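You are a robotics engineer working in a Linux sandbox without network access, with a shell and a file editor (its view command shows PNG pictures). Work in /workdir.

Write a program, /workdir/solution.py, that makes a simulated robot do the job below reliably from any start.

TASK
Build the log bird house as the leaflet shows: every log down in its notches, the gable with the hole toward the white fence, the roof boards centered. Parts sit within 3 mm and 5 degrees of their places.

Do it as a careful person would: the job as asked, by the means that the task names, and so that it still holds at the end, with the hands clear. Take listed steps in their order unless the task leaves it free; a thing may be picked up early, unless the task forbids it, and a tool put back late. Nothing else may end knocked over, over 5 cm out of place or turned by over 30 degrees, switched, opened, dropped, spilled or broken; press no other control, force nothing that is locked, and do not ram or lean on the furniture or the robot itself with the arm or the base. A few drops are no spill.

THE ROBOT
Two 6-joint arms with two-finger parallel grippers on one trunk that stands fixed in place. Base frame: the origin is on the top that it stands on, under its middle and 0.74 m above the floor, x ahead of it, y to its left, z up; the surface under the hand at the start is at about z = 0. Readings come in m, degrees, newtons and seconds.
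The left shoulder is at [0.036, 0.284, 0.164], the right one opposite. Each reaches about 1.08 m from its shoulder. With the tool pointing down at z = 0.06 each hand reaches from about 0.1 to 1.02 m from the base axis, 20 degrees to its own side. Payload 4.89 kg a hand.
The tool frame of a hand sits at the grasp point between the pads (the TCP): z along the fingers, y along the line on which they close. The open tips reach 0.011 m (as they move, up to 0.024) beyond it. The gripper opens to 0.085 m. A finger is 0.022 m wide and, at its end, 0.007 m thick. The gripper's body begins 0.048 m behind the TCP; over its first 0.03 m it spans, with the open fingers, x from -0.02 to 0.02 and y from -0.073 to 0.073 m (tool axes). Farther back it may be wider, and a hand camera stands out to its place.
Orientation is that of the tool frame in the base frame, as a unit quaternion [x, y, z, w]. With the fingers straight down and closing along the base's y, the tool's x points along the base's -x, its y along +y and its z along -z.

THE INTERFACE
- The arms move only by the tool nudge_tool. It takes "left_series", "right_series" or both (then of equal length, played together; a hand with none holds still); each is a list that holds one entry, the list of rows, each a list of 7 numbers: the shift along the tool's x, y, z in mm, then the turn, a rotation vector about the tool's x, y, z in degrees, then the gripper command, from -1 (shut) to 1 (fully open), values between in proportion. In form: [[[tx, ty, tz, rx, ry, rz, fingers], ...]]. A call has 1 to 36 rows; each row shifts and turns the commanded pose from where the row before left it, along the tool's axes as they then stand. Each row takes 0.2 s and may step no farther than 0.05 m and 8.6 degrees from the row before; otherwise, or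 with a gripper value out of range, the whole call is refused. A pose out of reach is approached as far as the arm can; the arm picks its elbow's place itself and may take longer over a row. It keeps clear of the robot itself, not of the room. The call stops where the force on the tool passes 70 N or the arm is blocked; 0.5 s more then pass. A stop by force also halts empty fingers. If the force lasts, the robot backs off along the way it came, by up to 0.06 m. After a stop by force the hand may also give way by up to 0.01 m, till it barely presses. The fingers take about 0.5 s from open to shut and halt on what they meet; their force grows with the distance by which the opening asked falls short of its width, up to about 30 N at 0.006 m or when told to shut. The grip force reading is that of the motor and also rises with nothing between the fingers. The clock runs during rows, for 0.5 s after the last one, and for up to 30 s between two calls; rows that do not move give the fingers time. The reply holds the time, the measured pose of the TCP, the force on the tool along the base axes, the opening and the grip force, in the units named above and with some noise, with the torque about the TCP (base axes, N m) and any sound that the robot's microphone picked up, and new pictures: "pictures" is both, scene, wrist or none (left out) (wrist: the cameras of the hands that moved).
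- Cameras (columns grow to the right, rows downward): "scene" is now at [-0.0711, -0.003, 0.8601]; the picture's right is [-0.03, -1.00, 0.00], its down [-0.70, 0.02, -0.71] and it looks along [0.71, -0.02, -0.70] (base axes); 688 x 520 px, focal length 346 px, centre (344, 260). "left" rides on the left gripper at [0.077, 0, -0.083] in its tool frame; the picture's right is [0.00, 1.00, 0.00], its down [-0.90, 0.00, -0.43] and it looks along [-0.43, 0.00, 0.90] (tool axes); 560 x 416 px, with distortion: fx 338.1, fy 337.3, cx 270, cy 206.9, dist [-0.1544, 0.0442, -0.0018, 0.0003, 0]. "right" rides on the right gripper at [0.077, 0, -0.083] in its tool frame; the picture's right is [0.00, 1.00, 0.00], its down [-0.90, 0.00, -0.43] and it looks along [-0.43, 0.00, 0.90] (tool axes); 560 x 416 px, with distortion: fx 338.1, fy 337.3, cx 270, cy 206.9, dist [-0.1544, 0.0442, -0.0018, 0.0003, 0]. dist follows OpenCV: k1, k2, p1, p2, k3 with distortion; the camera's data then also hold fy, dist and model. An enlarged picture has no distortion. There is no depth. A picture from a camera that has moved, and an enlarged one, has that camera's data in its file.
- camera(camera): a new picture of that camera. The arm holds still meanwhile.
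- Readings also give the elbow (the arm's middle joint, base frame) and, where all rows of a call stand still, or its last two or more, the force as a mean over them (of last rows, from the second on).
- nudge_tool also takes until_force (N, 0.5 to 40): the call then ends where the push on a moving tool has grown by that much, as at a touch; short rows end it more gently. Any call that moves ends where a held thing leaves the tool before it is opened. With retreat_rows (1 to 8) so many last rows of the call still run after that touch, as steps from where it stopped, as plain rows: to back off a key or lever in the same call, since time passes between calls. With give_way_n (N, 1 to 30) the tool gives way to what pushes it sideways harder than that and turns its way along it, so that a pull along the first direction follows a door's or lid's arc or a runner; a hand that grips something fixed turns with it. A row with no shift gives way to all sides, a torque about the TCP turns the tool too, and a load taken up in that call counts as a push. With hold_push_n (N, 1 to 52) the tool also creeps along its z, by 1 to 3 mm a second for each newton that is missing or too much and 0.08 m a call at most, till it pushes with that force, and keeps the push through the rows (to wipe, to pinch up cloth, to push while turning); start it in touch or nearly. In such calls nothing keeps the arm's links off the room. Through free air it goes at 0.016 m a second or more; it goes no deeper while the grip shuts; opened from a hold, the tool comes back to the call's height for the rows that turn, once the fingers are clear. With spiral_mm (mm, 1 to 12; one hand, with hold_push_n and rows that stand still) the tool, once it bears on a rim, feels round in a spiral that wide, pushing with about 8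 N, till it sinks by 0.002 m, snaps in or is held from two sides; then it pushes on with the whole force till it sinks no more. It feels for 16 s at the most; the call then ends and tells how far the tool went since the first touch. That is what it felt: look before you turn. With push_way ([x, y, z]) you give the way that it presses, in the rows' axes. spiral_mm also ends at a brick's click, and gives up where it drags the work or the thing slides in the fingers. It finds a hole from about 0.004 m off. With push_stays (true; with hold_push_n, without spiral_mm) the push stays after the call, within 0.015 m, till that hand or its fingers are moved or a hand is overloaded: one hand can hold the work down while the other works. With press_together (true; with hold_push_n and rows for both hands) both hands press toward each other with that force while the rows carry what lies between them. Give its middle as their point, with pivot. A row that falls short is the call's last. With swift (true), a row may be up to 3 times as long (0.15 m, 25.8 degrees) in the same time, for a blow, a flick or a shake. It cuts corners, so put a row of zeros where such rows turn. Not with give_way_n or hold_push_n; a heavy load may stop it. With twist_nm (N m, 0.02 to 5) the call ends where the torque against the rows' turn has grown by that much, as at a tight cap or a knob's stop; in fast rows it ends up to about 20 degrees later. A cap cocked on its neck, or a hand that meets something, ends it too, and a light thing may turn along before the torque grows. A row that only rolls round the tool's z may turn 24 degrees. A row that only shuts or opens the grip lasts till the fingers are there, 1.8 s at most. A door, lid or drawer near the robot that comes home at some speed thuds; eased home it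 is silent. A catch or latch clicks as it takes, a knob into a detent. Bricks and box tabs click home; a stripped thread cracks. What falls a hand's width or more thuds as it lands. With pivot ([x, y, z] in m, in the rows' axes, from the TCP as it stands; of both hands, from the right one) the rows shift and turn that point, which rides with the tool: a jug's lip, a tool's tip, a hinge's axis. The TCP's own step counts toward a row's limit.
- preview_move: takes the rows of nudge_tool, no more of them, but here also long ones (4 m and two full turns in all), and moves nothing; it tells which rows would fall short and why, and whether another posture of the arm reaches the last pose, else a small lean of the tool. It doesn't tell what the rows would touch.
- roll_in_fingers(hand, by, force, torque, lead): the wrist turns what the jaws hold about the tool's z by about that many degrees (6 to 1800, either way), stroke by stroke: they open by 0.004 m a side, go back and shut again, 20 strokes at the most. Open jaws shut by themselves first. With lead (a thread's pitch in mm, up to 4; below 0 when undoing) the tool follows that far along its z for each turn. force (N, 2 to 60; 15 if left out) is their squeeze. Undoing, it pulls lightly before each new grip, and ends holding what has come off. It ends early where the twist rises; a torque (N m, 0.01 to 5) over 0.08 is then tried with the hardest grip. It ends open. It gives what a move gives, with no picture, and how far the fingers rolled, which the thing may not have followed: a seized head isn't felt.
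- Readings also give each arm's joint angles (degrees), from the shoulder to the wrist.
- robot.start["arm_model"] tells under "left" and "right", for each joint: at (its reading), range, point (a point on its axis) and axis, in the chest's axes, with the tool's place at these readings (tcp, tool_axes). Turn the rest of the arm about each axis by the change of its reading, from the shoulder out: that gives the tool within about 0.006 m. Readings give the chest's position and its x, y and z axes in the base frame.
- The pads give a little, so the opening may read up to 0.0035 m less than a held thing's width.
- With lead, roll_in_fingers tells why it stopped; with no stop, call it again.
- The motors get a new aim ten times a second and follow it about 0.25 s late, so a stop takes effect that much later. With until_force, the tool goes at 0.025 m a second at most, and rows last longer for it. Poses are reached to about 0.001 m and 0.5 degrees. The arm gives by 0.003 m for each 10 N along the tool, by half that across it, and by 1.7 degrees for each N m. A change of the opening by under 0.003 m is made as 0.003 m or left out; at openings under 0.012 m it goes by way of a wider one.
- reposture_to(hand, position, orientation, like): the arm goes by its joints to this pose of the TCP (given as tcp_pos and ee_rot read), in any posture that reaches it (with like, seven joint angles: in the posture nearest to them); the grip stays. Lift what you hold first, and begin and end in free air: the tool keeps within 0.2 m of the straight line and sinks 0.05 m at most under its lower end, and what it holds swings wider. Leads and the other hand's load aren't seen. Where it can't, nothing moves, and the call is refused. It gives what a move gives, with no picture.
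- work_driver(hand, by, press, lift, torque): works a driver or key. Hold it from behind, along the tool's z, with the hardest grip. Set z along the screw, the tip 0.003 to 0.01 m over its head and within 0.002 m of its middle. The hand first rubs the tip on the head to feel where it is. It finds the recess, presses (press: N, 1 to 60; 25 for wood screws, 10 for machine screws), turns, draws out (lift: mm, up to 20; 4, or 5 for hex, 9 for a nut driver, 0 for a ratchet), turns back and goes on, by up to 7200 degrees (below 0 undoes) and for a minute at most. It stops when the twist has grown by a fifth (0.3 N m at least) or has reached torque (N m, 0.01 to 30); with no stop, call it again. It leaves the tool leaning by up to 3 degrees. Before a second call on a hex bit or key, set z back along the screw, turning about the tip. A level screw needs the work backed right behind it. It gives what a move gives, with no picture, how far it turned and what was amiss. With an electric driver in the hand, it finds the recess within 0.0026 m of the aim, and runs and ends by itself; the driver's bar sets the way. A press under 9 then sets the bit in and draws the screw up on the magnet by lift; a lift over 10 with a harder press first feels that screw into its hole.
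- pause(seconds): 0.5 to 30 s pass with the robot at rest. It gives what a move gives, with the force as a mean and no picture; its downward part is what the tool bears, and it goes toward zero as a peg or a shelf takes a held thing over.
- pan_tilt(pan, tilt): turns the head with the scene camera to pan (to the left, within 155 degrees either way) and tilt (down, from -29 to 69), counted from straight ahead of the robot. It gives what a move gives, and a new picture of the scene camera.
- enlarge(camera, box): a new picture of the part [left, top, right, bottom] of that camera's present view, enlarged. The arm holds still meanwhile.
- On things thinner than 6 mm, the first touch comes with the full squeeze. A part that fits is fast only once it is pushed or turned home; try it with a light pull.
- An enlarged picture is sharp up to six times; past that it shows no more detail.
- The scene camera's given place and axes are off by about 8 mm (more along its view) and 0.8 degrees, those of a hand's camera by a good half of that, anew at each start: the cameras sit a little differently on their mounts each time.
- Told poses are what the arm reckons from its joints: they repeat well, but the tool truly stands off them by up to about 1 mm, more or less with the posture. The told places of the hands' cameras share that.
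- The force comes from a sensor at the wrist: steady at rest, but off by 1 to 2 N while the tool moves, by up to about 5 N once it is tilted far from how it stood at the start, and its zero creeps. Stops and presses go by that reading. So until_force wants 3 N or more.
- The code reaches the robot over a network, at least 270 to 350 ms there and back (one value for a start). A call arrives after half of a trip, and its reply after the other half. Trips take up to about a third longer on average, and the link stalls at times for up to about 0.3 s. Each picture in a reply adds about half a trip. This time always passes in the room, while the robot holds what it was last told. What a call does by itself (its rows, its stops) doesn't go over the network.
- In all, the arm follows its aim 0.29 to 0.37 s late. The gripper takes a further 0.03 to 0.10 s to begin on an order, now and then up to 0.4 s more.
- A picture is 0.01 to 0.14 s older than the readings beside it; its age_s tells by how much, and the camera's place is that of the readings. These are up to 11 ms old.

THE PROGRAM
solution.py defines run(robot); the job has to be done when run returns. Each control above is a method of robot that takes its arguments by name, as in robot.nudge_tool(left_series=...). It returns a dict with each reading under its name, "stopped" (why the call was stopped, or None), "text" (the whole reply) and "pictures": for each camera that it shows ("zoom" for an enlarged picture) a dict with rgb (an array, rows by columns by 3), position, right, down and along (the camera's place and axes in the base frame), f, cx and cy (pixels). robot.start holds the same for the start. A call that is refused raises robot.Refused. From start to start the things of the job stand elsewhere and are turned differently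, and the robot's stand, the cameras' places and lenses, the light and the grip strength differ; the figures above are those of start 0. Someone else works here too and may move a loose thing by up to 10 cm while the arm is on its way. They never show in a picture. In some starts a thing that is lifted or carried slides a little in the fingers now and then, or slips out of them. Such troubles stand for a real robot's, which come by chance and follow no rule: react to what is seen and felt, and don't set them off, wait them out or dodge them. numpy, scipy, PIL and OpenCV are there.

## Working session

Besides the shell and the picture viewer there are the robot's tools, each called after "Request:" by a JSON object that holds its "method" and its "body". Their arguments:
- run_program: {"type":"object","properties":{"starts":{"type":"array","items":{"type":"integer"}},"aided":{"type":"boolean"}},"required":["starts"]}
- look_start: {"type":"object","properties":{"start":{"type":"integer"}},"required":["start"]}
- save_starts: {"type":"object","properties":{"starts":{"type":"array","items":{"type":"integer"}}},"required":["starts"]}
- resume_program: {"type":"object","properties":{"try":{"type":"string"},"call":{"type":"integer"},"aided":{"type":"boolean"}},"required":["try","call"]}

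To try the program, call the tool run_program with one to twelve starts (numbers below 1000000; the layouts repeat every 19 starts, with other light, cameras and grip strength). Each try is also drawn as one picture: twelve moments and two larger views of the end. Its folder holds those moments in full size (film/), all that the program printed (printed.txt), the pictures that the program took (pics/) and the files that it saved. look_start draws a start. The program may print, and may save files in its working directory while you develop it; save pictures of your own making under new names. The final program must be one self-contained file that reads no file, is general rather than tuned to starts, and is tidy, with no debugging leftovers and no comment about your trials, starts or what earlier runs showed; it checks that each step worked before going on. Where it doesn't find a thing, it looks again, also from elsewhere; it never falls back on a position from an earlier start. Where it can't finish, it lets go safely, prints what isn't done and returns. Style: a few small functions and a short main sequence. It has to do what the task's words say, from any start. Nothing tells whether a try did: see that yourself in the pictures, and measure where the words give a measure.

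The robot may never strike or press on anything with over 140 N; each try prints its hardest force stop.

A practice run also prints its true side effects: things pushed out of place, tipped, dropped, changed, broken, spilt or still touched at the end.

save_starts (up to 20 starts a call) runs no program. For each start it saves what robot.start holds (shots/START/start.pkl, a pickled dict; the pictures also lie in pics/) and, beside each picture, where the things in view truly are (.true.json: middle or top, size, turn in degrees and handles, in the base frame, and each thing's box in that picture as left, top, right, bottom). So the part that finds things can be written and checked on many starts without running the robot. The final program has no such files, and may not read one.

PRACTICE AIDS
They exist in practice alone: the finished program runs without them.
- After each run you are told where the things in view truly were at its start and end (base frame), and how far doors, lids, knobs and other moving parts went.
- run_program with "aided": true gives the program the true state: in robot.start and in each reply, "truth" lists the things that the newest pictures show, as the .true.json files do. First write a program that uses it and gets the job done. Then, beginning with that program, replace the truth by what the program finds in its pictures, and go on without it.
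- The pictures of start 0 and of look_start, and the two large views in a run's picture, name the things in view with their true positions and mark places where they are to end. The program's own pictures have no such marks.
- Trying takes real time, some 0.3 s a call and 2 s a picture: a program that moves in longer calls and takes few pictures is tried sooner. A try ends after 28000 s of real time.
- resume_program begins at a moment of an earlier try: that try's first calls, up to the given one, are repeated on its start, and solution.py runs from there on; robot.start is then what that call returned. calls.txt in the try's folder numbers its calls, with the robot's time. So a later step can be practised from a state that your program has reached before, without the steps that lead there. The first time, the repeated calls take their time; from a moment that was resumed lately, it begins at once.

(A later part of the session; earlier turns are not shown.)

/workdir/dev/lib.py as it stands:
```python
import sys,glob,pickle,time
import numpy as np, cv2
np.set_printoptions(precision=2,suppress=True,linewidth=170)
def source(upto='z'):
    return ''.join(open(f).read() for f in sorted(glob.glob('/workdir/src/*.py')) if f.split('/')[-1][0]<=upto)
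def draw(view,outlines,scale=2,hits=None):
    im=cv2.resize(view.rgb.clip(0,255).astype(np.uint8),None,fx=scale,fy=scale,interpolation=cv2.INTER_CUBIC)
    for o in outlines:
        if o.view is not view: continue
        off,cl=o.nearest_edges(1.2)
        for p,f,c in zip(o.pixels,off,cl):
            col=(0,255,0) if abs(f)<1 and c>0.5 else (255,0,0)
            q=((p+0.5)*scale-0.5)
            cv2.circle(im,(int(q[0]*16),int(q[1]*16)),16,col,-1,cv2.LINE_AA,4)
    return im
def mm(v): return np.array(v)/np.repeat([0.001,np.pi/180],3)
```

Request:
{"method": "run_program", "body": {"starts": [5700,5701,5702,5703,5704,5705,5706,5707,5708,5709,5710,5711]}}

```text
start 5700: the program ran to its end; ended at 1572 s after 562 calls; force stops 0; side effects: none; picture: runs/027_start5700/film.png
truly, at the start (base frame, m): bird house floor middle [0.824, 0.031, 0.022], turned 93.0 degrees; short log middle [0.71, -0.106, 0.011], turned 174.0 degrees; short log middle [0.721, -0.192, 0.011], turned -159.0 degrees; short log middle [0.738, -0.331, 0.011], turned 7.0 degrees; short log middle [0.719, -0.272, 0.011], turned 171.0 degrees; short log middle [0.685, -0.479, 0.011], turned 5.0 degrees; short log middle [0.687, -0.407, 0.011], turned 159.0 degrees; long log middle [0.907, -0.117, 0.011], turned 178.0 degrees; long log middle [0.926, -0.173, 0.011], turned 173.0 degrees; long log middle [0.919, -0.219, 0.011], turned -180.0 degrees; long log middle [0.918, -0.266, 0.011], turned -179.0 degrees; long log middle [0.921, -0.469, 0.011], turned -152.0 degrees; long log middle [0.929, -0.344, 0.011], turned 25.0 degrees; long log middle [0.835, 0.163, 0.011], turned -176.0 degrees; entrance gable middle [0.73, 0.285, 0.03], turned 102.0 degrees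; plain gable middle [0.654, 0.206, 0.03], turned 79.0 degrees
truly, at the end (base frame, m): bird house floor middle [0.824, 0.031, 0.022], turned 93.0 degrees; short log middle [0.746, 0.027, 0.033], turned -87.0 degrees; short log middle [0.746, 0.027, 0.055], turned -87.0 degrees; short log middle [0.746, 0.026, 0.077], turned 93.0 degrees; short log middle [0.866, 0.032, 0.077], turned 93.0 degrees; short log middle [0.866, 0.032, 0.033], turned 93.0 degrees; short log middle [0.865, 0.032, 0.055], turned 93.0 degrees; long log middle [0.804, 0.074, 0.044], turned -177.0 degrees; long log middle [0.803, 0.074, 0.088], turned -177.0 degrees; long log middle [0.808, -0.015, 0.088], turned -177.0 degrees; long log middle [0.806, 0.029, 0.146], turned -177.0 degrees; long log middle [0.803, 0.074, 0.066], turned -177.0 degrees; long log middle [0.808, -0.016, 0.066], turned 3.0 degrees; long log middle [0.808, -0.016, 0.044], turned 2.0 degrees; entrance gable middle [0.865, 0.032, 0.118], turned -87.0 degrees; plain gable middle [0.746, 0.027, 0.118], turned 93.0 degrees
Looking again: the left hand missed its part.
The bird house is built.

start 5701: the program ran to its end; ended at 1261 s after 480 calls; force stops 0; side effects: none; picture: runs/027_start5701/film.png
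truly, at the start (base frame, m): bird house floor middle [0.877, 0.027, 0.022], turned 87.0 degrees; short log middle [0.663, -0.102, 0.011], turned 175.0 degrees; short log middle [0.697, -0.175, 0.011], turned 169.0 degrees; short log middle [0.676, -0.377, 0.011], turned 7.0 degrees; short log middle [0.714, -0.273, 0.011], turned 180.0 degrees; short log middle [0.69, -0.229, 0.011], turned 1.0 degrees; short log middle [0.641, -0.486, 0.011], turned -7.0 degrees; long log middle [0.933, -0.106, 0.011], turned 178.0 degrees; long log middle [0.917, -0.155, 0.011], turned 176.0 degrees; long log middle [0.907, -0.222, 0.011], turned -179.0 degrees; long log middle [0.798, -0.317, 0.011], turned -179.0 degrees; long log middle [0.93, -0.479, 0.011], turned 152.0 degrees; long log middle [0.887, -0.364, 0.011], turned -174.0 degrees; long log middle [0.835, 0.167, 0.011], turned -171.0 degrees; entrance gable middle [0.613, 0.112, 0.03], turned -87.0 degrees; plain gable middle [0.675, 0.25, 0.03], turned -97.0 degrees
truly, at the end (base frame, m): bird house floor middle [0.877, 0.027, 0.022], turned 87.0 degrees; short log middle [0.8, 0.03, 0.033], turned -93.0 degrees; short log middle [0.8, 0.03, 0.055], turned -93.0 degrees; short log middle [0.92, 0.024, 0.055], turned -93.0 degrees; short log middle [0.8, 0.03, 0.077], turned 87.0 degrees; short log middle [0.919, 0.024, 0.033], turned -93.0 degrees; long log middle [0.857, -0.018, 0.044], turned 177.0 degrees; long log middle [0.857, -0.018, 0.066], turned 177.0 degrees; long log middle [0.86, 0.027, 0.146], turned 177.0 degrees; long log middle [0.863, 0.072, 0.066], turned -3.0 degrees; long log middle [0.862, 0.073, 0.088], turned 177.0 degrees; long log middle [0.858, -0.018, 0.088], turned -3.0 degrees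; long log middle [0.862, 0.072, 0.044], turned 177.0 degrees; entrance gable middle [0.92, 0.025, 0.118], turned -93.0 degrees; plain gable middle [0.8, 0.031, 0.118], turned -93.0 degrees; green roof board middle [0.857, -0.034, 0.116], turned 87.0 degrees
Looking again: the part slipped out of the left hand.
The bird house is built.

start 5702: the program ran to its end; ended at 1519 s after 570 calls; force stops 0; side effects: none; picture: runs/027_start5702/film.png
truly, at the start (base frame, m): bird house floor middle [0.839, 0.034, 0.022], turned -95.0 degrees; short log middle [0.719, -0.097, 0.011], turned -175.0 degrees; short log middle [0.711, -0.176, 0.011], turned -178.0 degrees; short log middle [0.652, -0.255, 0.011], turned 159.0 degrees; short log middle [0.649, 0.013, 0.011], turned 76.0 degrees; short log middle [0.643, -0.34, 0.011], turned -174.0 degrees; short log middle [0.621, -0.459, 0.011], turned -153.0 degrees; long log middle [0.919, -0.108, 0.011], turned 177.0 degrees; long log middle [0.913, -0.177, 0.011], turned 179.0 degrees; long log middle [0.899, -0.238, 0.011], turned 173.0 degrees; long log middle [0.868, -0.465, 0.011], turned -177.0 degrees; long log middle [0.921, -0.313, 0.011], turned -173.0 degrees; long log middle [0.931, -0.368, 0.011], turned 179.0 degrees; long log middle [0.905, 0.162, 0.011], turned -179.0 degrees; entrance gable middle [0.738, 0.444, 0.03], turned 70.0 degrees; plain gable middle [0.679, 0.192, 0.03], turned 85.0 degrees
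truly, at the end (base frame, m): bird house floor middle [0.839, 0.034, 0.022], turned -95.0 degrees; short log middle [0.917, 0.027, 0.033], turned 86.0 degrees; short log middle [0.797, 0.038, 0.077], turned 85.0 degrees; short log middle [0.917, 0.027, 0.077], turned 86.0 degrees; short log middle [0.797, 0.037, 0.033], turned -95.0 degrees; short log middle [0.917, 0.027, 0.055], turned 86.0 degrees; short log middle [0.797, 0.037, 0.055], turned 85.0 degrees; long log middle [0.853, -0.013, 0.044], turned 175.0 degrees; long log middle [0.857, 0.033, 0.146], turned 175.0 degrees; long log middle [0.861, 0.077, 0.088], turned 175.0 degrees; long log middle [0.853, -0.013, 0.066], turned -4.0 degrees; long log middle [0.853, -0.013, 0.088], turned -5.0 degrees; long log middle [0.86, 0.078, 0.066], turned 175.0 degrees; long log middle [0.861, 0.077, 0.044], turned 175.0 degrees; entrance gable middle [0.797, 0.037, 0.118], turned -96.0 degrees; plain gable middle [0.917, 0.027, 0.118], turned 85.0 degrees
Looking again: the left arm did not get through (stopped in row 8 (left hand): the held thing left the tool; the commanded pose is now the measured one).
Looking again: the right arm did not get through (stopped in row 5 (right hand): the held thing left the tool; the commanded pose is now the measured one).
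The bird house is built.

start 5703: the program ran to its end; ended at 1450 s after 547 calls; force stops 0; side effects: none; picture: runs/027_start5703/film.png
truly, at the start (base frame, m): bird house floor middle [0.837, 0.049, 0.022], turned 92.0 degrees; short log middle [0.636, -0.12, 0.011], turned 62.0 degrees; short log middle [0.633, 0.042, 0.011], turned 50.0 degrees; short log middle [0.645, -0.233, 0.011], turned 178.0 degrees; short log middle [0.696, -0.284, 0.011], turned 175.0 degrees; short log middle [0.684, -0.354, 0.011], turned -5.0 degrees; short log middle [0.588, -0.427, 0.011], turned -23.0 degrees; long log middle [0.874, -0.126, 0.011], turned -2.0 degrees; long log middle [0.836, -0.17, 0.011], turned 179.0 degrees; long log middle [0.912, -0.226, 0.011], turned -178.0 degrees; long log middle [0.923, -0.281, 0.011], turned -176.0 degrees; long log middle [0.905, -0.33, 0.011], turned -180.0 degrees; long log middle [0.883, -0.448, 0.011], turned -123.0 degrees; long log middle [0.865, 0.289, 0.011], turned 6.0 degrees; entrance gable middle [0.609, 0.264, 0.03], turned 95.0 degrees; plain gable middle [0.681, 0.277, 0.03], turned 73.0 degrees
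truly, at the end (base frame, m): bird house floor middle [0.837, 0.049, 0.022], turned 92.0 degrees; short log middle [0.759, 0.047, 0.033], turned 91.0 degrees; short log middle [0.879, 0.051, 0.033], turned -89.0 degrees; short log middle [0.879, 0.051, 0.055], turned 91.0 degrees; short log middle [0.76, 0.047, 0.077], turned -88.0 degrees; short log middle [0.88, 0.051, 0.077], turned -89.0 degrees; short log middle [0.76, 0.047, 0.055], turned -88.0 degrees; long log middle [0.818, 0.094, 0.044], turned 2.0 degrees; long log middle [0.821, 0.004, 0.066], turned -179.0 degrees; long log middle [0.821, 0.004, 0.088], turned -179.0 degrees; long log middle [0.819, 0.094, 0.088], turned -179.0 degrees; long log middle [0.82, 0.049, 0.146], turned 1.0 degrees; long log middle [0.819, 0.094, 0.066], turned 1.0 degrees; long log middle [0.82, 0.004, 0.044], turned 2.0 degrees; entrance gable middle [0.88, 0.051, 0.118], turned 92.0 degrees; plain gable middle [0.76, 0.048, 0.118], turned 91.0 degrees
Looking again: the roof board is not where it was.
Looking again: the short log is not where it was.
The bird house is built.

start 5704: the program ran to its end; ended at 1296 s after 495 calls; force stops 0; side effects: none; picture: runs/027_start5704/film.png
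truly, at the start (base frame, m): bird house floor middle [0.854, -0.03, 0.022], turned 89.0 degrees; short log middle [0.703, -0.153, 0.011], turned 180.0 degrees; short log middle [0.689, -0.2, 0.011], turned 175.0 degrees; short log middle [0.689, -0.262, 0.011], turned 0.0 degrees; short log middle [0.656, -0.333, 0.011], turned 6.0 degrees; short log middle [0.873, -0.554, 0.011], turned -166.0 degrees; short log middle [0.685, -0.533, 0.011], turned 99.0 degrees; long log middle [0.913, -0.168, 0.011], turned -178.0 degrees; long log middle [0.906, -0.223, 0.011], turned 178.0 degrees; long log middle [0.895, -0.272, 0.011], turned -174.0 degrees; long log middle [0.892, -0.327, 0.011], turned -175.0 degrees; long log middle [0.863, -0.386, 0.011], turned 177.0 degrees; long log middle [0.903, -0.467, 0.011], turned -171.0 degrees; long log middle [0.663, -0.025, 0.011], turned 118.0 degrees; entrance gable middle [0.769, 0.199, 0.03], turned 85.0 degrees; plain gable middle [0.688, 0.169, 0.03], turned -115.0 degrees
truly, at the end (base frame, m): bird house floor middle [0.854, -0.03, 0.022], turned 89.0 degrees; short log middle [0.777, -0.028, 0.033], turned 89.0 degrees; short log middle [0.897, -0.031, 0.055], turned 89.0 degrees; short log middle [0.897, -0.031, 0.033], turned -92.0 degrees; short log middle [0.777, -0.028, 0.055], turned 89.0 degrees; short log middle [0.897, -0.03, 0.077], turned -91.0 degrees; short log middle [0.777, -0.028, 0.077], turned -91.0 degrees; long log middle [0.838, 0.015, 0.044], turned 179.0 degrees; long log middle [0.837, -0.029, 0.146], turned 179.0 degrees; long log middle [0.836, -0.074, 0.066], turned 178.0 degrees; long log middle [0.838, 0.016, 0.066], turned 178.0 degrees; long log middle [0.836, -0.074, 0.088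], turned 179.0 degrees; long log middle [0.838, 0.016, 0.088], turned -1.0 degrees; long log middle [0.836, -0.075, 0.044], turned 179.0 degrees; entrance gable middle [0.898, -0.03, 0.118], turned 89.0 degrees; plain gable middle [0.777, -0.028, 0.118], turned 89.0 degrees
The bird house is built.

start 5705: the program ran to its end; ended at 1287 s after 476 calls; force stops 0; side effects: none; picture: runs/027_start5705/film.png
truly, at the start (base frame, m): bird house floor middle [0.833, 0.03, 0.022], turned 90.0 degrees; short log middle [0.63, 0.196, 0.011], turned -79.0 degrees; short log middle [0.647, -0.04, 0.011], turned -57.0 degrees; short log middle [0.654, -0.198, 0.011], turned -115.0 degrees; short log middle [0.664, -0.478, 0.011], turned -174.0 degrees; short log middle [0.71, -0.337, 0.011], turned 177.0 degrees; short log middle [0.715, -0.38, 0.011], turned 179.0 degrees; long log middle [0.83, -0.171, 0.011], turned -178.0 degrees; long log middle [0.993, -0.065, 0.011], turned -102.0 degrees; long log middle [0.923, -0.227, 0.011], turned 178.0 degrees; long log middle [0.898, -0.3, 0.011], turned 178.0 degrees; long log middle [0.825, -0.48, 0.011], turned 131.0 degrees; long log middle [0.966, -0.445, 0.011], turned 65.0 degrees; long log middle [0.914, 0.17, 0.011], turned 177.0 degrees; entrance gable middle [0.757, 0.256, 0.03], turned 73.0 degrees; plain gable middle [0.693, 0.258, 0.03], turned 87.0 degrees
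truly, at the end (base frame, m): bird house floor middle [0.833, 0.03, 0.022], turned 90.0 degrees; short log middle [0.875, 0.03, 0.055], turned -90.0 degrees; short log middle [0.755, 0.03, 0.033], turned -90.0 degrees; short log middle [0.875, 0.03, 0.033], turned -90.0 degrees; short log middle [0.755, 0.03, 0.055], turned -90.0 degrees; short log middle [0.755, 0.03, 0.077], turned -90.0 degrees; short log middle [0.875, 0.029, 0.077], turned 90.0 degrees; long log middle [0.815, -0.015, 0.066], turned 180.0 degrees; long log middle [0.815, 0.075, 0.044], turned 180.0 degrees; long log middle [0.815, -0.015, 0.088], turned -180.0 degrees; long log middle [0.815, 0.03, 0.146], turned 0.0 degrees; long log middle [0.814, 0.074, 0.088], turned 0.0 degrees; long log middle [0.815, 0.075, 0.066], turned 0.0 degrees; long log middle [0.815, -0.015, 0.044], turned 180.0 degrees; entrance gable middle [0.875, 0.029, 0.118], turned 90.0 degrees; plain gable middle [0.754, 0.03, 0.118], turned -90.0 degrees
The bird house is built.

start 5706: the program ran to its end; ended at 1253 s after 475 calls; force stops 0; side effects: none; picture: runs/027_start5706/film.png
truly, at the start (base frame, m): bird house floor middle [0.792, 0.009, 0.022], turned -88.0 degrees; short log middle [0.682, -0.116, 0.011], turned 176.0 degrees; short log middle [0.698, -0.179, 0.011], turned -180.0 degrees; short log middle [0.715, -0.232, 0.011], turned 179.0 degrees; short log middle [0.828, -0.28, 0.011], turned 7.0 degrees; short log middle [0.557, -0.238, 0.011], turned 98.0 degrees; short log middle [0.947, -0.508, 0.011], turned -140.0 degrees; long log middle [0.91, -0.118, 0.011], turned -179.0 degrees; long log middle [0.91, -0.168, 0.011], turned 179.0 degrees; long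 log middle [0.773, -0.425, 0.011], turned 101.0 degrees; long log middle [0.933, -0.215, 0.011], turned -5.0 degrees; long log middle [0.91, -0.327, 0.011], turned -179.0 degrees; long log middle [0.91, -0.38, 0.011], turned 179.0 degrees; long log middle [0.897, 0.16, 0.011], turned -168.0 degrees; entrance gable middle [0.608, 0.091, 0.03], turned -73.0 degrees; plain gable middle [0.659, 0.25, 0.03], turned 155.0 degrees
truly, at the end (base frame, m): bird house floor middle [0.792, 0.009, 0.022], turned -88.0 degrees; short log middle [0.75, 0.008, 0.033], turned -88.0 degrees; short log middle [0.75, 0.008, 0.077], turned 92.0 degrees; short log middle [0.87, 0.011, 0.033], turned 91.0 degrees; short log middle [0.869, 0.011, 0.077], turned -88.0 degrees; short log middle [0.75, 0.008, 0.055], turned 92.0 degrees; short log middle [0.869, 0.011, 0.055], turned -88.0 degrees; long log middle [0.808, 0.055, 0.044], turned -178.0 degrees; long log middle [0.811, -0.036, 0.066], turned -178.0 degrees; long log middle [0.811, -0.035, 0.088], turned -178.0 degrees; long log middle [0.81, 0.01, 0.146], turned 2.0 degrees; long log middle [0.808, 0.055, 0.088], turned -178.0 degrees; long log middle [0.809, 0.054, 0.066], turned -178.0 degrees; long log middle [0.811, -0.035, 0.044], turned -179.0 degrees; entrance gable middle [0.75, 0.008, 0.118], turned -88.0 degrees; plain gable middle [0.87, 0.012, 0.118], turned -88.0 degrees
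Looking again: the part slipped out of the right hand.
The bird house is built.

start 5707: the program ran to its end; ended at 1916 s after 674 calls; force stops 0; side effects: none; picture: runs/027_start5707/film.png
truly, at the start (base frame, m): bird house floor middle [0.804, 0.044, 0.022], turned 90.0 degrees; short log middle [0.489, -0.241, 0.011], turned 22.0 degrees; short log middle [0.682, -0.142, 0.011], turned 160.0 degrees; short log middle [0.677, -0.245, 0.011], turned 163.0 degrees; short log middle [0.691, -0.502, 0.011], turned 29.0 degrees; short log middle [0.919, -0.507, 0.011], turned 153.0 degrees; short log middle [0.676, -0.35, 0.011], turned -145.0 degrees; long log middle [0.901, -0.086, 0.011], turned 177.0 degrees; long log middle [0.911, -0.149, 0.011], turned -174.0 degrees; long log middle [0.912, -0.215, 0.011], turned 175.0 degrees; long log middle [0.894, -0.279, 0.011], turned 175.0 degrees; long log middle [0.902, -0.335, 0.011], turned 177.0 degrees; long log middle [0.926, -0.389, 0.011], turned -171.0 degrees; long log middle [0.903, 0.169, 0.011], turned 177.0 degrees; entrance gable middle [0.707, 0.305, 0.03], turned -107.0 degrees; plain gable middle [0.616, 0.228, 0.03], turned -101.0 degrees
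truly, at the end (base frame, m): bird house floor middle [0.804, 0.044, 0.022], turned 90.0 degrees; short log middle [0.727, 0.044, 0.033], turned 90.0 degrees; short log middle [0.846, 0.044, 0.033], turned 90.0 degrees; short log middle [0.847, 0.044, 0.055], turned 90.0 degrees; short log middle [0.847, 0.044, 0.077], turned -90.0 degrees; short log middle [0.727, 0.045, 0.077], turned -90.0 degrees; short log middle [0.727, 0.044, 0.055], turned -90.0 degrees; long log middle [0.787, 0.089, 0.044], turned 180.0 degrees; long log middle [0.787, 0.045, 0.146], turned 180.0 degrees; long log middle [0.787, 0.089, 0.088], turned 179.0 degrees; long log middle [0.787, -0.001, 0.066], turned 0.0 degrees; long log middle [0.787, 0.089, 0.066], turned 0.0 degrees; long log middle [0.787, -0.001, 0.088], turned 0.0 degrees; long log middle [0.787, -0.001, 0.044], turned -180.0 degrees; entrance gable middle [0.847, 0.044, 0.118], turned -90.0 degrees; plain gable middle [0.727, 0.045, 0.118], turned -90.0 degrees
Looking again: the right arm did not get through (stopped in row 7 (right hand): the held thing left the tool; the commanded pose is now the measured one).
Looking again: the part slipped out of the left hand.
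Looking again: the part slipped out of the right hand.
Looking again: the right arm did not get through (stopped in row 9 (right hand): the held thing left the tool; the commanded pose is now the measured one).
Looking again: the left arm did not get through (stopped in row 6 (left hand): the held thing left the tool; the commanded pose is now the measured one).
The bird house is built.

start 5708: the program ran to its end; ended at 1335 s after 480 calls; force stops 0; side effects: none; picture: runs/027_start5708/film.png
truly, at the start (base frame, m): bird house floor middle [0.812, 0.097, 0.022], turned 97.0 degrees; short log middle [0.62, 0.096, 0.011], turned -74.0 degrees; short log middle [0.737, -0.041, 0.011], turned -179.0 degrees; short log middle [0.79, -0.122, 0.011], turned -172.0 degrees; short log middle [0.725, -0.199, 0.011], turned 174.0 degrees; short log middle [0.661, -0.296, 0.011], turned 164.0 degrees; short log middle [0.711, -0.421, 0.011], turned 77.0 degrees; long log middle [0.921, -0.049, 0.011], turned 169.0 degrees; long log middle [0.602, -0.143, 0.011], turned 84.0 degrees; long log middle [0.906, -0.18, 0.011], turned -180.0 degrees; long log middle [0.907, -0.237, 0.011], turned 180.0 degrees; long log middle [0.905, -0.294, 0.011], turned 180.0 degrees; long log middle [0.872, -0.37, 0.011], turned 26.0 degrees; long log middle [1.009, 0.13, 0.011], turned 90.0 degrees; entrance gable middle [0.729, 0.322, 0.03], turned -120.0 degrees; plain gable middle [0.705, 0.474, 0.03], turned 20.0 degrees
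truly, at the end (base frame, m): bird house floor middle [0.812, 0.097, 0.022], turned 97.0 degrees; short log middle [0.854, 0.102, 0.033], turned 97.0 degrees; short log middle [0.735, 0.088, 0.033], turned 97.0 degrees; short log middle [0.736, 0.088, 0.077], turned -83.0 degrees; short log middle [0.855, 0.102, 0.055], turned 97.0 degrees; short log middle [0.735, 0.088, 0.055], turned 97.0 degrees; short log middle [0.855, 0.102, 0.077], turned 97.0 degrees; long log middle [0.79, 0.14, 0.066], turned -173.0 degrees; long log middle [0.789, 0.139, 0.044], turned 7.0 degrees; long log middle [0.801, 0.05, 0.066], turned -173.0 degrees; long log middle [0.79, 0.14, 0.088], turned -173.0 degrees; long log middle [0.796, 0.096, 0.146], turned 6.0 degrees; long log middle [0.801, 0.051, 0.088], turned 6.0 degrees; long log middle [0.8, 0.05, 0.044], turned -173.0 degrees; entrance gable middle [0.855, 0.102, 0.118], turned 97.0 degrees; plain gable middle [0.736, 0.088, 0.118], turned 97.0 degrees
The bird house is built.

start 5709: the program ran to its end; ended at 1396 s after 524 calls; force stops 0; side effects: none; picture: runs/027_start5709/film.png
truly, at the start (base frame, m): bird house floor middle [0.87, -0.022, 0.022], turned 85.0 degrees; short log middle [0.674, -0.178, 0.011], turned -178.0 degrees; short log middle [0.732, -0.224, 0.011], turned -175.0 degrees; short log middle [0.694, -0.271, 0.011], turned 178.0 degrees; short log middle [0.496, -0.356, 0.011], turned 62.0 degrees; short log middle [0.636, -0.379, 0.011], turned -168.0 degrees; long log middle [0.896, -0.167, 0.011], turned -174.0 degrees; long log middle [0.916, -0.226, 0.011], turned 177.0 degrees; long log middle [0.917, -0.268, 0.011], turned 179.0 degrees; long log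 middle [0.848, -0.327, 0.011], turned 172.0 degrees; long log middle [0.91, -0.377, 0.011], turned -179.0 degrees; long log middle [0.929, -0.537, 0.011], turned -80.0 degrees; long log middle [0.826, 0.118, 0.011], turned 170.0 degrees; entrance gable middle [0.685, 0.017, 0.03], turned 72.0 degrees; plain gable middle [0.615, 0.165, 0.03], turned -91.0 degrees; green roof board middle [0.851, 0.188, 0.005], turned 87.0 degrees
truly, at the end (base frame, m): bird house floor middle [0.87, -0.022, 0.022], turned 85.0 degrees; short log middle [0.793, -0.015, 0.055], turned -95.0 degrees; short log middle [0.793, -0.016, 0.077], turned -95.0 degrees; short log middle [0.913, -0.025, 0.077], turned 85.0 degrees; short log middle [0.913, -0.025, 0.055], turned -95.0 degrees; short log middle [0.793, -0.016, 0.033], turned -95.0 degrees; short log middle [0.913, -0.026, 0.033], turned -95.0 degrees; long log middle [0.849, -0.066, 0.044], turned 175.0 degrees; long log middle [0.853, -0.021, 0.146], turned 175.0 degrees; long log middle [0.849, -0.065, 0.088], turned 175.0 degrees; long log middle [0.849, -0.066, 0.066], turned 175.0 degrees; long log middle [0.857, 0.024, 0.066], turned -5.0 degrees; long log middle [0.857, 0.024, 0.088], turned 175.0 degrees; long log middle [0.857, 0.024, 0.044], turned 175.0 degrees; entrance gable middle [0.913, -0.026, 0.118], turned 85.0 degrees; plain gable middle [0.793, -0.016, 0.118], turned 85.0 degrees
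Looking again: the right arm did not get through (stopped in row 6 (right hand): the held thing left the tool; the commanded pose is now the measured one).
The bird house is built.

start 5710: the program ran to its end; ended at 1231 s after 486 calls; force stops 0; side effects: none; picture: runs/027_start5710/film.png
truly, at the start (base frame, m): bird house floor middle [0.717, -0.076, 0.022], turned 85.0 degrees; short log middle [0.728, -0.217, 0.011], turned 170.0 degrees; short log middle [0.702, -0.269, 0.011], turned 177.0 degrees; short log middle [0.715, -0.321, 0.011], turned 179.0 degrees; short log middle [0.718, -0.361, 0.011], turned 178.0 degrees; short log middle [0.598, -0.396, 0.011], turned -91.0 degrees; long log middle [0.996, -0.12, 0.011], turned -111.0 degrees; long log middle [0.903, -0.279, 0.011], turned 179.0 degrees; long log middle [0.907, -0.328, 0.011], turned -5.0 degrees; long log middle [0.918, -0.374, 0.011], turned -178.0 degrees; long log middle [0.864, -0.421, 0.011], turned 1.0 degrees; long log middle [0.843, -0.583, 0.011], turned -93.0 degrees; long log middle [0.897, -0.01, 0.011], turned -107.0 degrees; entrance gable middle [0.638, 0.14, 0.03], turned 120.0 degrees; plain gable middle [0.656, 0.299, 0.03], turned -142.0 degrees; green roof board middle [0.934, 0.126, 0.005], turned 89.0 degrees
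truly, at the end (base frame, m): bird house floor middle [0.717, -0.076, 0.022], turned 85.0 degrees; short log middle [0.64, -0.069, 0.033], turned 85.0 degrees; short log middle [0.759, -0.08, 0.055], turned -95.0 degrees; short log middle [0.64, -0.07, 0.077], turned -95.0 degrees; short log middle [0.759, -0.08, 0.077], turned -95.0 degrees; short log middle [0.64, -0.07, 0.055], turned 85.0 degrees; short log middle [0.76, -0.08, 0.033], turned -95.0 degrees; long log middle [0.7, -0.075, 0.146], turned 175.0 degrees; long log middle [0.704, -0.03, 0.088], turned 175.0 degrees; long log middle [0.696, -0.119, 0.044], turned -5.0 degrees; long log middle [0.703, -0.03, 0.066], turned 175.0 degrees; long log middle [0.696, -0.12, 0.066], turned -5.0 degrees; long log middle [0.696, -0.119, 0.088], turned 175.0 degrees; long log middle [0.704, -0.03, 0.044], turned -5.0 degrees; entrance gable middle [0.76, -0.079, 0.118], turned -95.0 degrees; plain gable middle [0.64, -0.069, 0.118], turned -95.0 degrees
Looking again: the part slipped out of the left hand.
The bird house is built.

start 5711: the program ran to its end; ended at 1462 s after 519 calls; force stops 0; side effects: none; picture: runs/027_start5711/film.png
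truly, at the start (base frame, m): bird house floor middle [0.827, -0.093, 0.022], turned 92.0 degrees; short log middle [0.688, -0.215, 0.011], turned -177.0 degrees; short log middle [0.732, -0.28, 0.011], turned -179.0 degrees; short log middle [0.645, -0.056, 0.011], turned 81.0 degrees; short log middle [0.651, -0.354, 0.011], turned 167.0 degrees; short log middle [0.774, -0.547, 0.011], turned -67.0 degrees; short log middle [0.572, -0.538, 0.011], turned 168.0 degrees; long log middle [0.929, -0.222, 0.011], turned -175.0 degrees; long log middle [0.925, -0.269, 0.011], turned 179.0 degrees; long log middle [0.879, -0.326, 0.011], turned 179.0 degrees; long log middle [0.911, -0.385, 0.011], turned -179.0 degrees; long log middle [0.91, -0.427, 0.011], turned -179.0 degrees; long log middle [0.919, -0.57, 0.011], turned -145.0 degrees; long log middle [0.907, 0.131, 0.011], turned 4.0 degrees; entrance gable middle [0.767, 0.171, 0.03], turned 89.0 degrees; plain gable middle [0.631, 0.127, 0.03], turned 122.0 degrees
truly, at the end (base frame, m): bird house floor middle [0.827, -0.093, 0.022], turned 92.0 degrees; short log middle [0.75, -0.095, 0.033], turned -88.0 degrees; short log middle [0.75, -0.096, 0.077], turned -88.0 degrees; short log middle [0.87, -0.092, 0.033], turned 92.0 degrees; short log middle [0.87, -0.093, 0.077], turned -88.0 degrees; short log middle [0.87, -0.092, 0.055], turned 92.0 degrees; short log middle [0.75, -0.096, 0.055], turned -88.0 degrees; long log middle [0.808, -0.049, 0.044], turned -178.0 degrees; long log middle [0.812, -0.139, 0.088], turned -178.0 degrees; long log middle [0.811, -0.139, 0.044], turned -178.0 degrees; long log middle [0.811, -0.139, 0.066], turned -178.0 degrees; long log middle [0.809, -0.049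, 0.066], turned -178.0 degrees; long log middle [0.809, -0.05, 0.088], turned -178.0 degrees; long log middle [0.811, -0.094, 0.146], turned 2.0 degrees; entrance gable middle [0.871, -0.092, 0.118], turned 92.0 degrees; plain gable middle [0.75, -0.096, 0.118], turned -88.0 degrees
The bird house is built.
```

```bash
cd /workdir && ls runs/027_start5701 && ls runs/027_start5701/film && cat dev/roof.py && cat dev/acc.py
```

```text
calls.txt
film
film.png
pics
printed.txt
solution.py
00_0s.png
01_42s.png
02_81s.png
03_127s.png
04_211s.png
05_295s.png
06_410s.png
07_576s.png
08_792s.png
09_929s.png
10_1091s.png
11_1261s.png
# measures the four roof boards against the floor in the last three close views of a run (any build; needs only pics/)
exec(open('/workdir/dev/svy.py').read())
import glob,builtins
from PIL import Image
np.set_printoptions(precision=1,suppress=True,linewidth=200)
print=lambda *a:None
def pic(f):
    d=json.load(open(f[:-4]+'.json')); d={k:(np.array(v) if isinstance(v,list) else v) for k,v in d.items()}; d['rgb']=np.array(Image.open(f).convert('RGB')); return d
def view(f,mount=np.eye(4)):
    v=View(pic(f),mount); v.screens=[(finger_screen(0),v.told@inv(LENS))]; v.side='left' if 'left' in f else 'right'; return v
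places=[p for s in STEPS for p in s]; ims=[]
for run in sys.argv[1:]:
    n=int(run.split('start')[1]); fs=sorted(glob.glob(f'/workdir/runs/{run}/pics/*_[lr]*.png'),key=lambda f:int(f.split('/')[-1].split('_')[0]))
    floor=floor_of(n); mid=apply(floor,UP*0.05); near=[]
    for f in fs[::-1][:14]:
        v=view(f); d=np.linalg.norm(v.pose[:3,3]-mid)
        if 0.3<d<0.62 and unit(mid-v.pose[:3,3])@v.pose[:3,2]>0.93 and len(near)<3: near.append(v)
    house=FLOOR+[(p.kind.shape,p.pose) for p in places if p.kind is not ROOF_BOARD]; roof=[p for p in places if p.kind is ROOF_BOARD]
    for v in near:
        whole=Fit([v],house+[(BOARD,p.pose) for p in roof],floor,(15,15,8,1,1,3))
        fit=Fit([v],house,whole.pose,(3,3,3,0.7,0.7,1),moved(whole.pose,[(BOARD,p.pose) for p in roof]))
        v.pose=floor@inv(fit.pose)@v.pose; v.m=fit.match
    out=[];fits=[]
    for p in roof:
        others=moved(floor,house+[(BOARD,q.pose) for q in roof if q is not p])
        fit=Fit(near,[(BOARD,shift())],floor@p.pose,(8,3,2,2,1,2),others); fits.append(fit)
        e=untwist(inv(floor@p.pose)@fit.pose)/STEP_UNITS; out.append('%.2f %s %.1f'%(fit.match,e[:3],np.linalg.norm(e[3:])))
    builtins.print(run,len(near),np.array([v.m*100 for v in near]).round(),' | '.join(out),flush=True)
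    for v in near[1:2]+near[:1]:
        c=v.project(apply(floor,UP*0.1)).round().astype(int); im=cv2.getRectSubPix(v.rgb.clip(0,255).astype(np.uint8),(300,260),tuple(map(float,c))); ims.append(im)
mont(ims,6,scale=0.85)
# true offsets of all parts from their places (floor frame, +x away from the robot), from an aided run's log
import sys; sys.path.insert(0,'/workdir/dev')
from lib import *
exec(source('e'))
import pickle,glob
np.set_printoptions(precision=1,suppress=True,linewidth=190)
def log(run):
    f=open(f'/workdir/runs/{run}/log.pkl','rb'); L=[]
    while True:
        try: L.append(pickle.load(f))
        except EOFError: return L
places=[p for s in STEPS for p in s]; rows=[]
for run in sys.argv[1:]:
    L=log(run); P=pickle.load(open(f'/workdir/runs/{run}/puts.pkl','rb'))
    things=[t for _,_,r in L[P[-1]['last']:] for t in r.get('truth') or []]
    fl=[t for t in things if t['name']=='bird house floor'][-1]
    fine=np.mean([np.arctan2(p['floor'][1,0],p['floor'][0,0])/DEG-(fl['yaw']-90) for p in P[:4]]); fine=(fine+180)%360-180
    floor=shift(*fl['centre'][:2])@turn('z',fl['yaw']-90+np.clip(fine,-.5,.5))@shift(-0.0175); sg=np.sign(floor[0,0]); row=[]
    for p in places:
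        c=apply(floor@p.pose,np.array([0,0,0.0305 if p.kind is GABLE_END else 0]))
        d=[np.array(t['centre'])-c for t in things if p.kind.name.split()[-1] in t['name'] and np.linalg.norm(np.array(t['centre'])-c)<0.008]
        row.append(d[-1]@floor[:3,:3]*(sg,sg,1)/MM if d else [np.nan]*3)
    row=np.array(row); rows.append(row); print(run[9:],'x',row[:,0],' worst %.1f'%np.nanmax(np.linalg.norm(row,axis=1)))
rows=np.array(rows)
for k,n in enumerate('xyz'): print(n,'mean',np.nanmean(rows[...,k],0)); print(n,'sd  ',np.nanstd(rows[...,k],0))
```

View /workdir/runs/027_start5701/film.png

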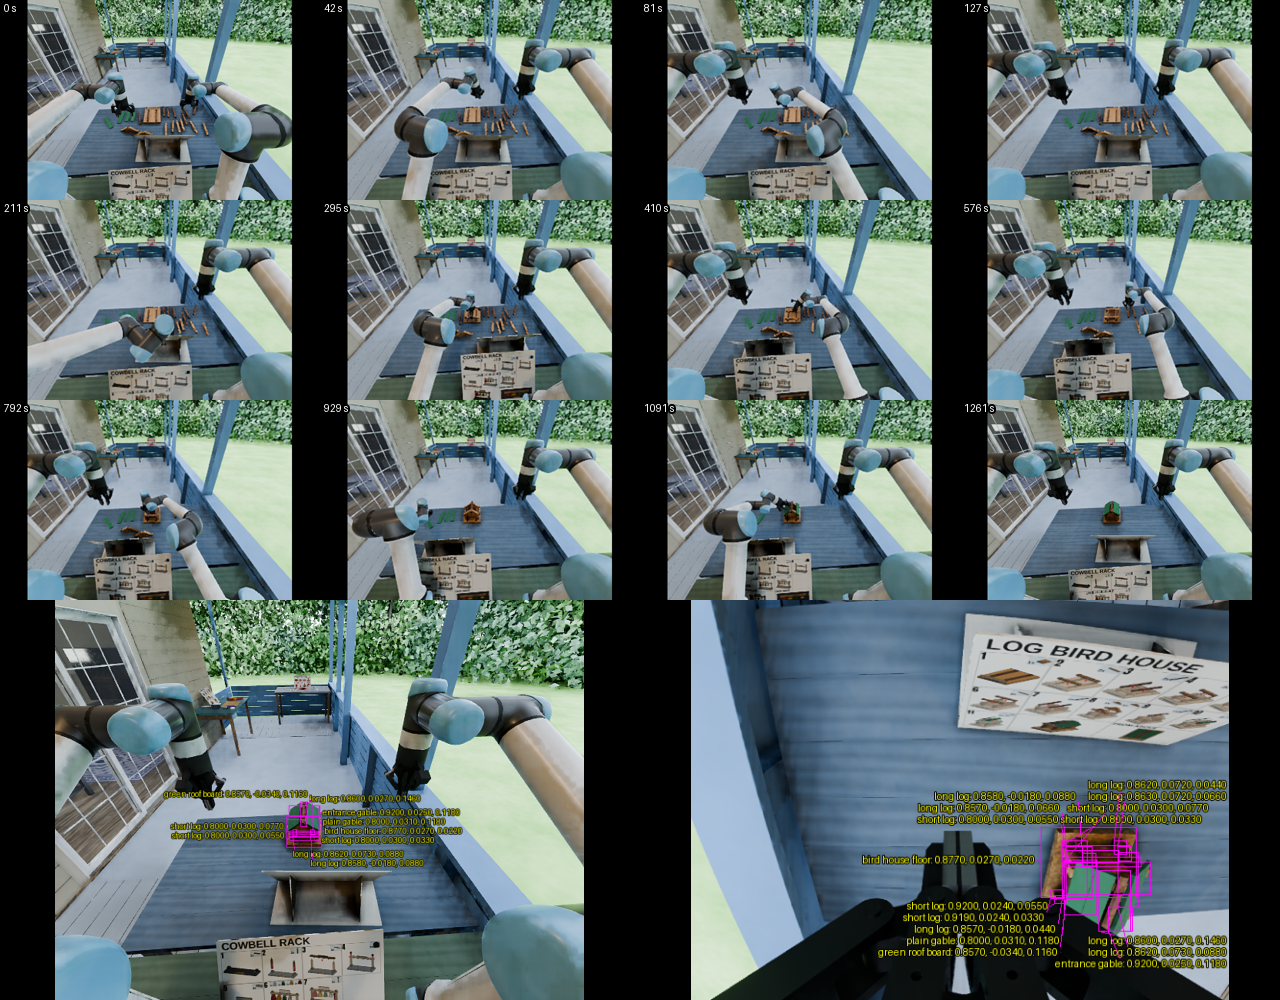

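```bash
cd /workdir && cat dev/svy.py | head -30; R=$(for n in $(seq 5700 5711); do echo 027_start$n; done); OMP_NUM_THREADS=1 python3 dev/roof2.py $R > v/r2.txt 2>&1 & 
cd /workdir && R=$(for n in $(seq 5700 5711); do echo 027_start$n; done); OMP_NUM_THREADS=1 python3 dev/roof.py $R; wait; cat v/r2.txt
```

```text
import sys; sys.path.insert(0,'/workdir/dev')
from lib import *; from view import *; from rec import *
import json
exec(source('i'))
def views_of(run,mounts=None,most=18):
    L=load_log(run); out=[]; w={}
    for k,(name,a,r) in enumerate(L):
        if len(out)>=most: break
        for side in SIDES:
            if side+'_gripper_width' in r: w[side]=r[side+'_gripper_width']
        for side in (r['pictures'] if name!='start' else ()):
            if side not in SIDES: continue
            v=View(r['pictures'][side],mounts[side] if mounts else np.eye(4)); T=v.told@inv(LENS)
            v.screens=[(finger_screen(round(w[side]/MM)),T)]; v.side=side; v.tool=T; v.call=k; v.reply=r; out.append(v)
    return out
def truth(n):
    return json.load(open(f'/workdir/shots/{n%19}/pics/000_scene.true.json'))['things']
def xyyaw(p): return np.array([p[0,3]*1000,p[1,3]*1000,np.degrees(np.arctan2(p[1,0],p[0,0]))])
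def floor_of(n):
    fl=truth(n)[0]; return shift(*fl['centre'][:2])@turn('z',fl['yaw']-90)@shift(-0.0175)
def state(run): return pickle.load(open(f'/workdir/runs/{run}/state.pkl','rb'))
def tcp(r,side):
    T=shift(*r[side+'_tcp_pos']); T[:3,:3]=Rotation.from_quat(r[side+'_ee_rot']).as_matrix(); return T
def rows_of(L,k,side):
    T=tcp(L[k-1][2],side); out=[T]
    for row in L[k][1][side+'_series'][0]: T=T@twist(np.array(row[:6])*STEP_UNITS); out.append(T)
    return np.array(out)
027_start5700 3 [78. 68. 64.] 0.89 [-0.3  0.1 -0.1] 0.8 | 0.93 [ 0.1 -0.4  0.3] 0.5 | 0.58 [ 0.3  0.3 -0.5] 1.1 | 0.79 [ 0.4 -0.4  0.4] 0.6
027_start5701 3 [72. 76. 79.] 0.92 [ 0.5 -0.1 -0.3] 1.0 | 0.94 [-0.4  0.   0.2] 0.2 | 0.67 [ 0.3 -0.  -0.9] 0.3 | 0.70 [-0.2  0.4  0.4] 1.6
027_start5702 3 [69. 79. 84.] 0.93 [-0.2  0.2 -0.3] 0.2 | 0.89 [1.3 0.5 0.1] 0.7 | 0.69 [-0.5  0.5 -0.5] 1.0 | 0.61 [1.  0.3 0.2] 1.9
027_start5703 3 [72. 73. 72.] 0.86 [ 0.1  0.1 -0.4] 0.8 | 0.91 [0.4 0.3 0.4] 0.6 | 0.59 [ 0.4  0.2 -0.5] 0.7 | 0.61 [0.3 0.5 0.4] 1.4
027_start5704 3 [70. 70. 72.] 0.90 [ 0.3 -0.3 -0.6] 1.0 | 0.91 [-0.5 -0.1  0.1] 0.5 | 0.71 [-0.7 -0.3 -0.8] 0.6 | 0.65 [-0.1  0.4  0.1] 1.4
027_start5705 3 [67. 72. 77.] 0.90 [-0.8 -0.2  0.2] 1.3 | 0.93 [0.  0.4 0. ] 0.4 | 0.70 [0.7 0.1 0.3] 1.1 | 0.62 [-0.8  0.7  0.1] 1.7
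027_start5706 3 [74. 79. 81.] 0.94 [-0.2  0.1  0.3] 0.5 | 0.91 [ 0.  -0.4 -0.3] 1.6 | 0.67 [-0.2  0.7  0.1] 1.4 | 0.67 [ 0.3 -0.  -0. ] 1.2
027_start5707 3 [68. 75. 74.] 0.89 [ 0.4 -0.1  0.1] 0.4 | 0.92 [-0.2  0.2  0. ] 0.1 | 0.83 [ 0.8 -0.4  0.2] 0.6 | 0.65 [ 0.4  0.7 -0.1] 1.0
027_start5708 3 [68. 75. 76.] 0.88 [ 0.2 -0.2 -0.2] 0.4 | 0.94 [0.3 0.2 0.2] 0.2 | 0.68 [ 0.4 -0.3  0.1] 1.4 | 0.62 [-0.2  0.6 -0.1] 1.0
027_start5709 3 [71. 75. 79.] 0.91 [ 0.9 -0.5 -0.3] 0.6 | 0.91 [ 0.6  0.1 -0. ] 0.3 | 0.78 [ 0.1 -0.1 -0. ] 1.4 | 0.67 [ 0.6  0.4 -0.2] 1.8
027_start5710 3 [77. 76. 76.] 0.87 [ 0.6  0.3 -0.1] 0.2 | 0.93 [-0.3  0.1  0.4] 0.4 | 0.61 [-0.8  0.4 -0.4] 0.2 | 0.74 [0.  0.3 0.5] 1.7
027_start5711 3 [79. 79. 76.] 0.86 [ 0.1  0.1 -0. ] 0.1 | 0.94 [ 0.6 -0.1 -0. ] 0.6 | 0.60 [-0.5  0.3 -0. ] 0.9 | 0.72 [0.8 0.4 0.3] 1.9
027_start5700 3 ridge-floor 0.1 boards-ridge [-0.3 -0.2  0.3 -0.5] doubt [0.1 0.2 0.2 0.2 0.1] per view [-0.4 -0.3  0.3 -0.5] [ 0.4 -0.   0.8 -0.3] [-0.6 -0.3  0.  -0.6]
027_start5701 3 ridge-floor 0.1 boards-ridge [0.5 0.2 0.2 0.1] doubt [0.1 0.2 0.2 0.2 0.2] per view [0.4 0.2 0.  0. ] [0.7 0.4 0.3 0.5] [1.2 0.3 1.  0.2]
027_start5702 3 ridge-floor -0.4 boards-ridge [0.5 1.  0.8 0.8] doubt [0.1 0.2 0.2 0.2 0.2] per view [0.8 1.2 1.3 1.2] [0.8 1.6 0.9 1.1] [0.3 1.  0.5 0.8]
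027_start5703 3 ridge-floor -0.2 boards-ridge [ 0.5 -0.2  0.6 -0.1] doubt [0.1 0.2 0.2 0.2 0.2] per view [ 0.5 -0.4  0.5 -0.2] [ 0.5 -0.   0.7 -0. ] [ 0.8 -0.4  0.8 -0.1]
027_start5704 3 ridge-floor 0.2 boards-ridge [ 0.1  0.6 -0.8  0.2] doubt [0.1 0.2 0.2 0.2 0.2] per view [-0.3  0.4 -1.2 -0. ] [-0.   1.1 -0.9  0.2] [ 0.5  0.6 -0.5  0.2]
027_start5705 3 ridge-floor -0.3 boards-ridge [-0.6 -0.2  0.7  0.6] doubt [0.1 0.2 0.2 0.2 0.1] per view [-0.7 -0.4  0.6  0.5] [-0.3 -0.   0.8  0.6] [-0.2 -0.3  1.3  0.7]
027_start5706 3 ridge-floor -0.1 boards-ridge [0.4 0.  0.3 0.3] doubt [0.1 0.2 0.2 0.2 0.2] per view [ 0.2 -0.2  0.3 -0. ] [ 0.6 -0.2  0.4  0.5] [0.5 0.5 0.5 0.5]
027_start5707 3 ridge-floor -0.1 boards-ridge [ 0.4  0.2  0.7 -0.4] doubt [0.1 0.2 0.2 0.2 0.1] per view [ 0.4  0.3  0.6 -0.5] [ 0.5  0.7  1.1 -0.1] [ 0.2 -0.1  0.5 -0.7]
027_start5708 3 ridge-floor 0.1 boards-ridge [ 0.2 -0.3  0.3  0.1] doubt [0.1 0.2 0.2 0.1 0.1] per view [-0.  -0.1  0.3  0.1] [ 0.6 -0.1  0.4  0.3] [ 0.1 -0.5  0.2 -0. ]
027_start5709 3 ridge-floor 0.2 boards-ridge [ 0.7 -0.4 -0.1 -0.6] doubt [0.1 0.2 0.2 0.1 0.1] per view [-0.  -0.8 -0.6 -1.1] [ 1.1  0.2  0.3 -0.2] [ 0.6 -0.6 -0.1 -0.5]
027_start5710 3 ridge-floor -0.1 boards-ridge [ 0.5  0.3 -0.8  0. ] doubt [0.1 0.2 0.2 0.2 0.2] per view [ 0.4 -0.1 -1.  -0.1] [ 0.5  0.3 -0.8  0. ] [ 0.5  0.3 -0.5 -0.1]
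027_start5711 3 ridge-floor 0.6 boards-ridge [-0.3 -0.7 -0.8 -0.8] doubt [0.1 0.2 0.2 0.1 0.1] per view [-0.3 -0.2 -0.6 -0.1] [-0.2 -0.7 -0.8 -0.9] [-0.5 -0.9 -1.  -1. ]
[ 0.2  0.   0.1 -0. ] [0.4 0.5 0.6 0.5]
```

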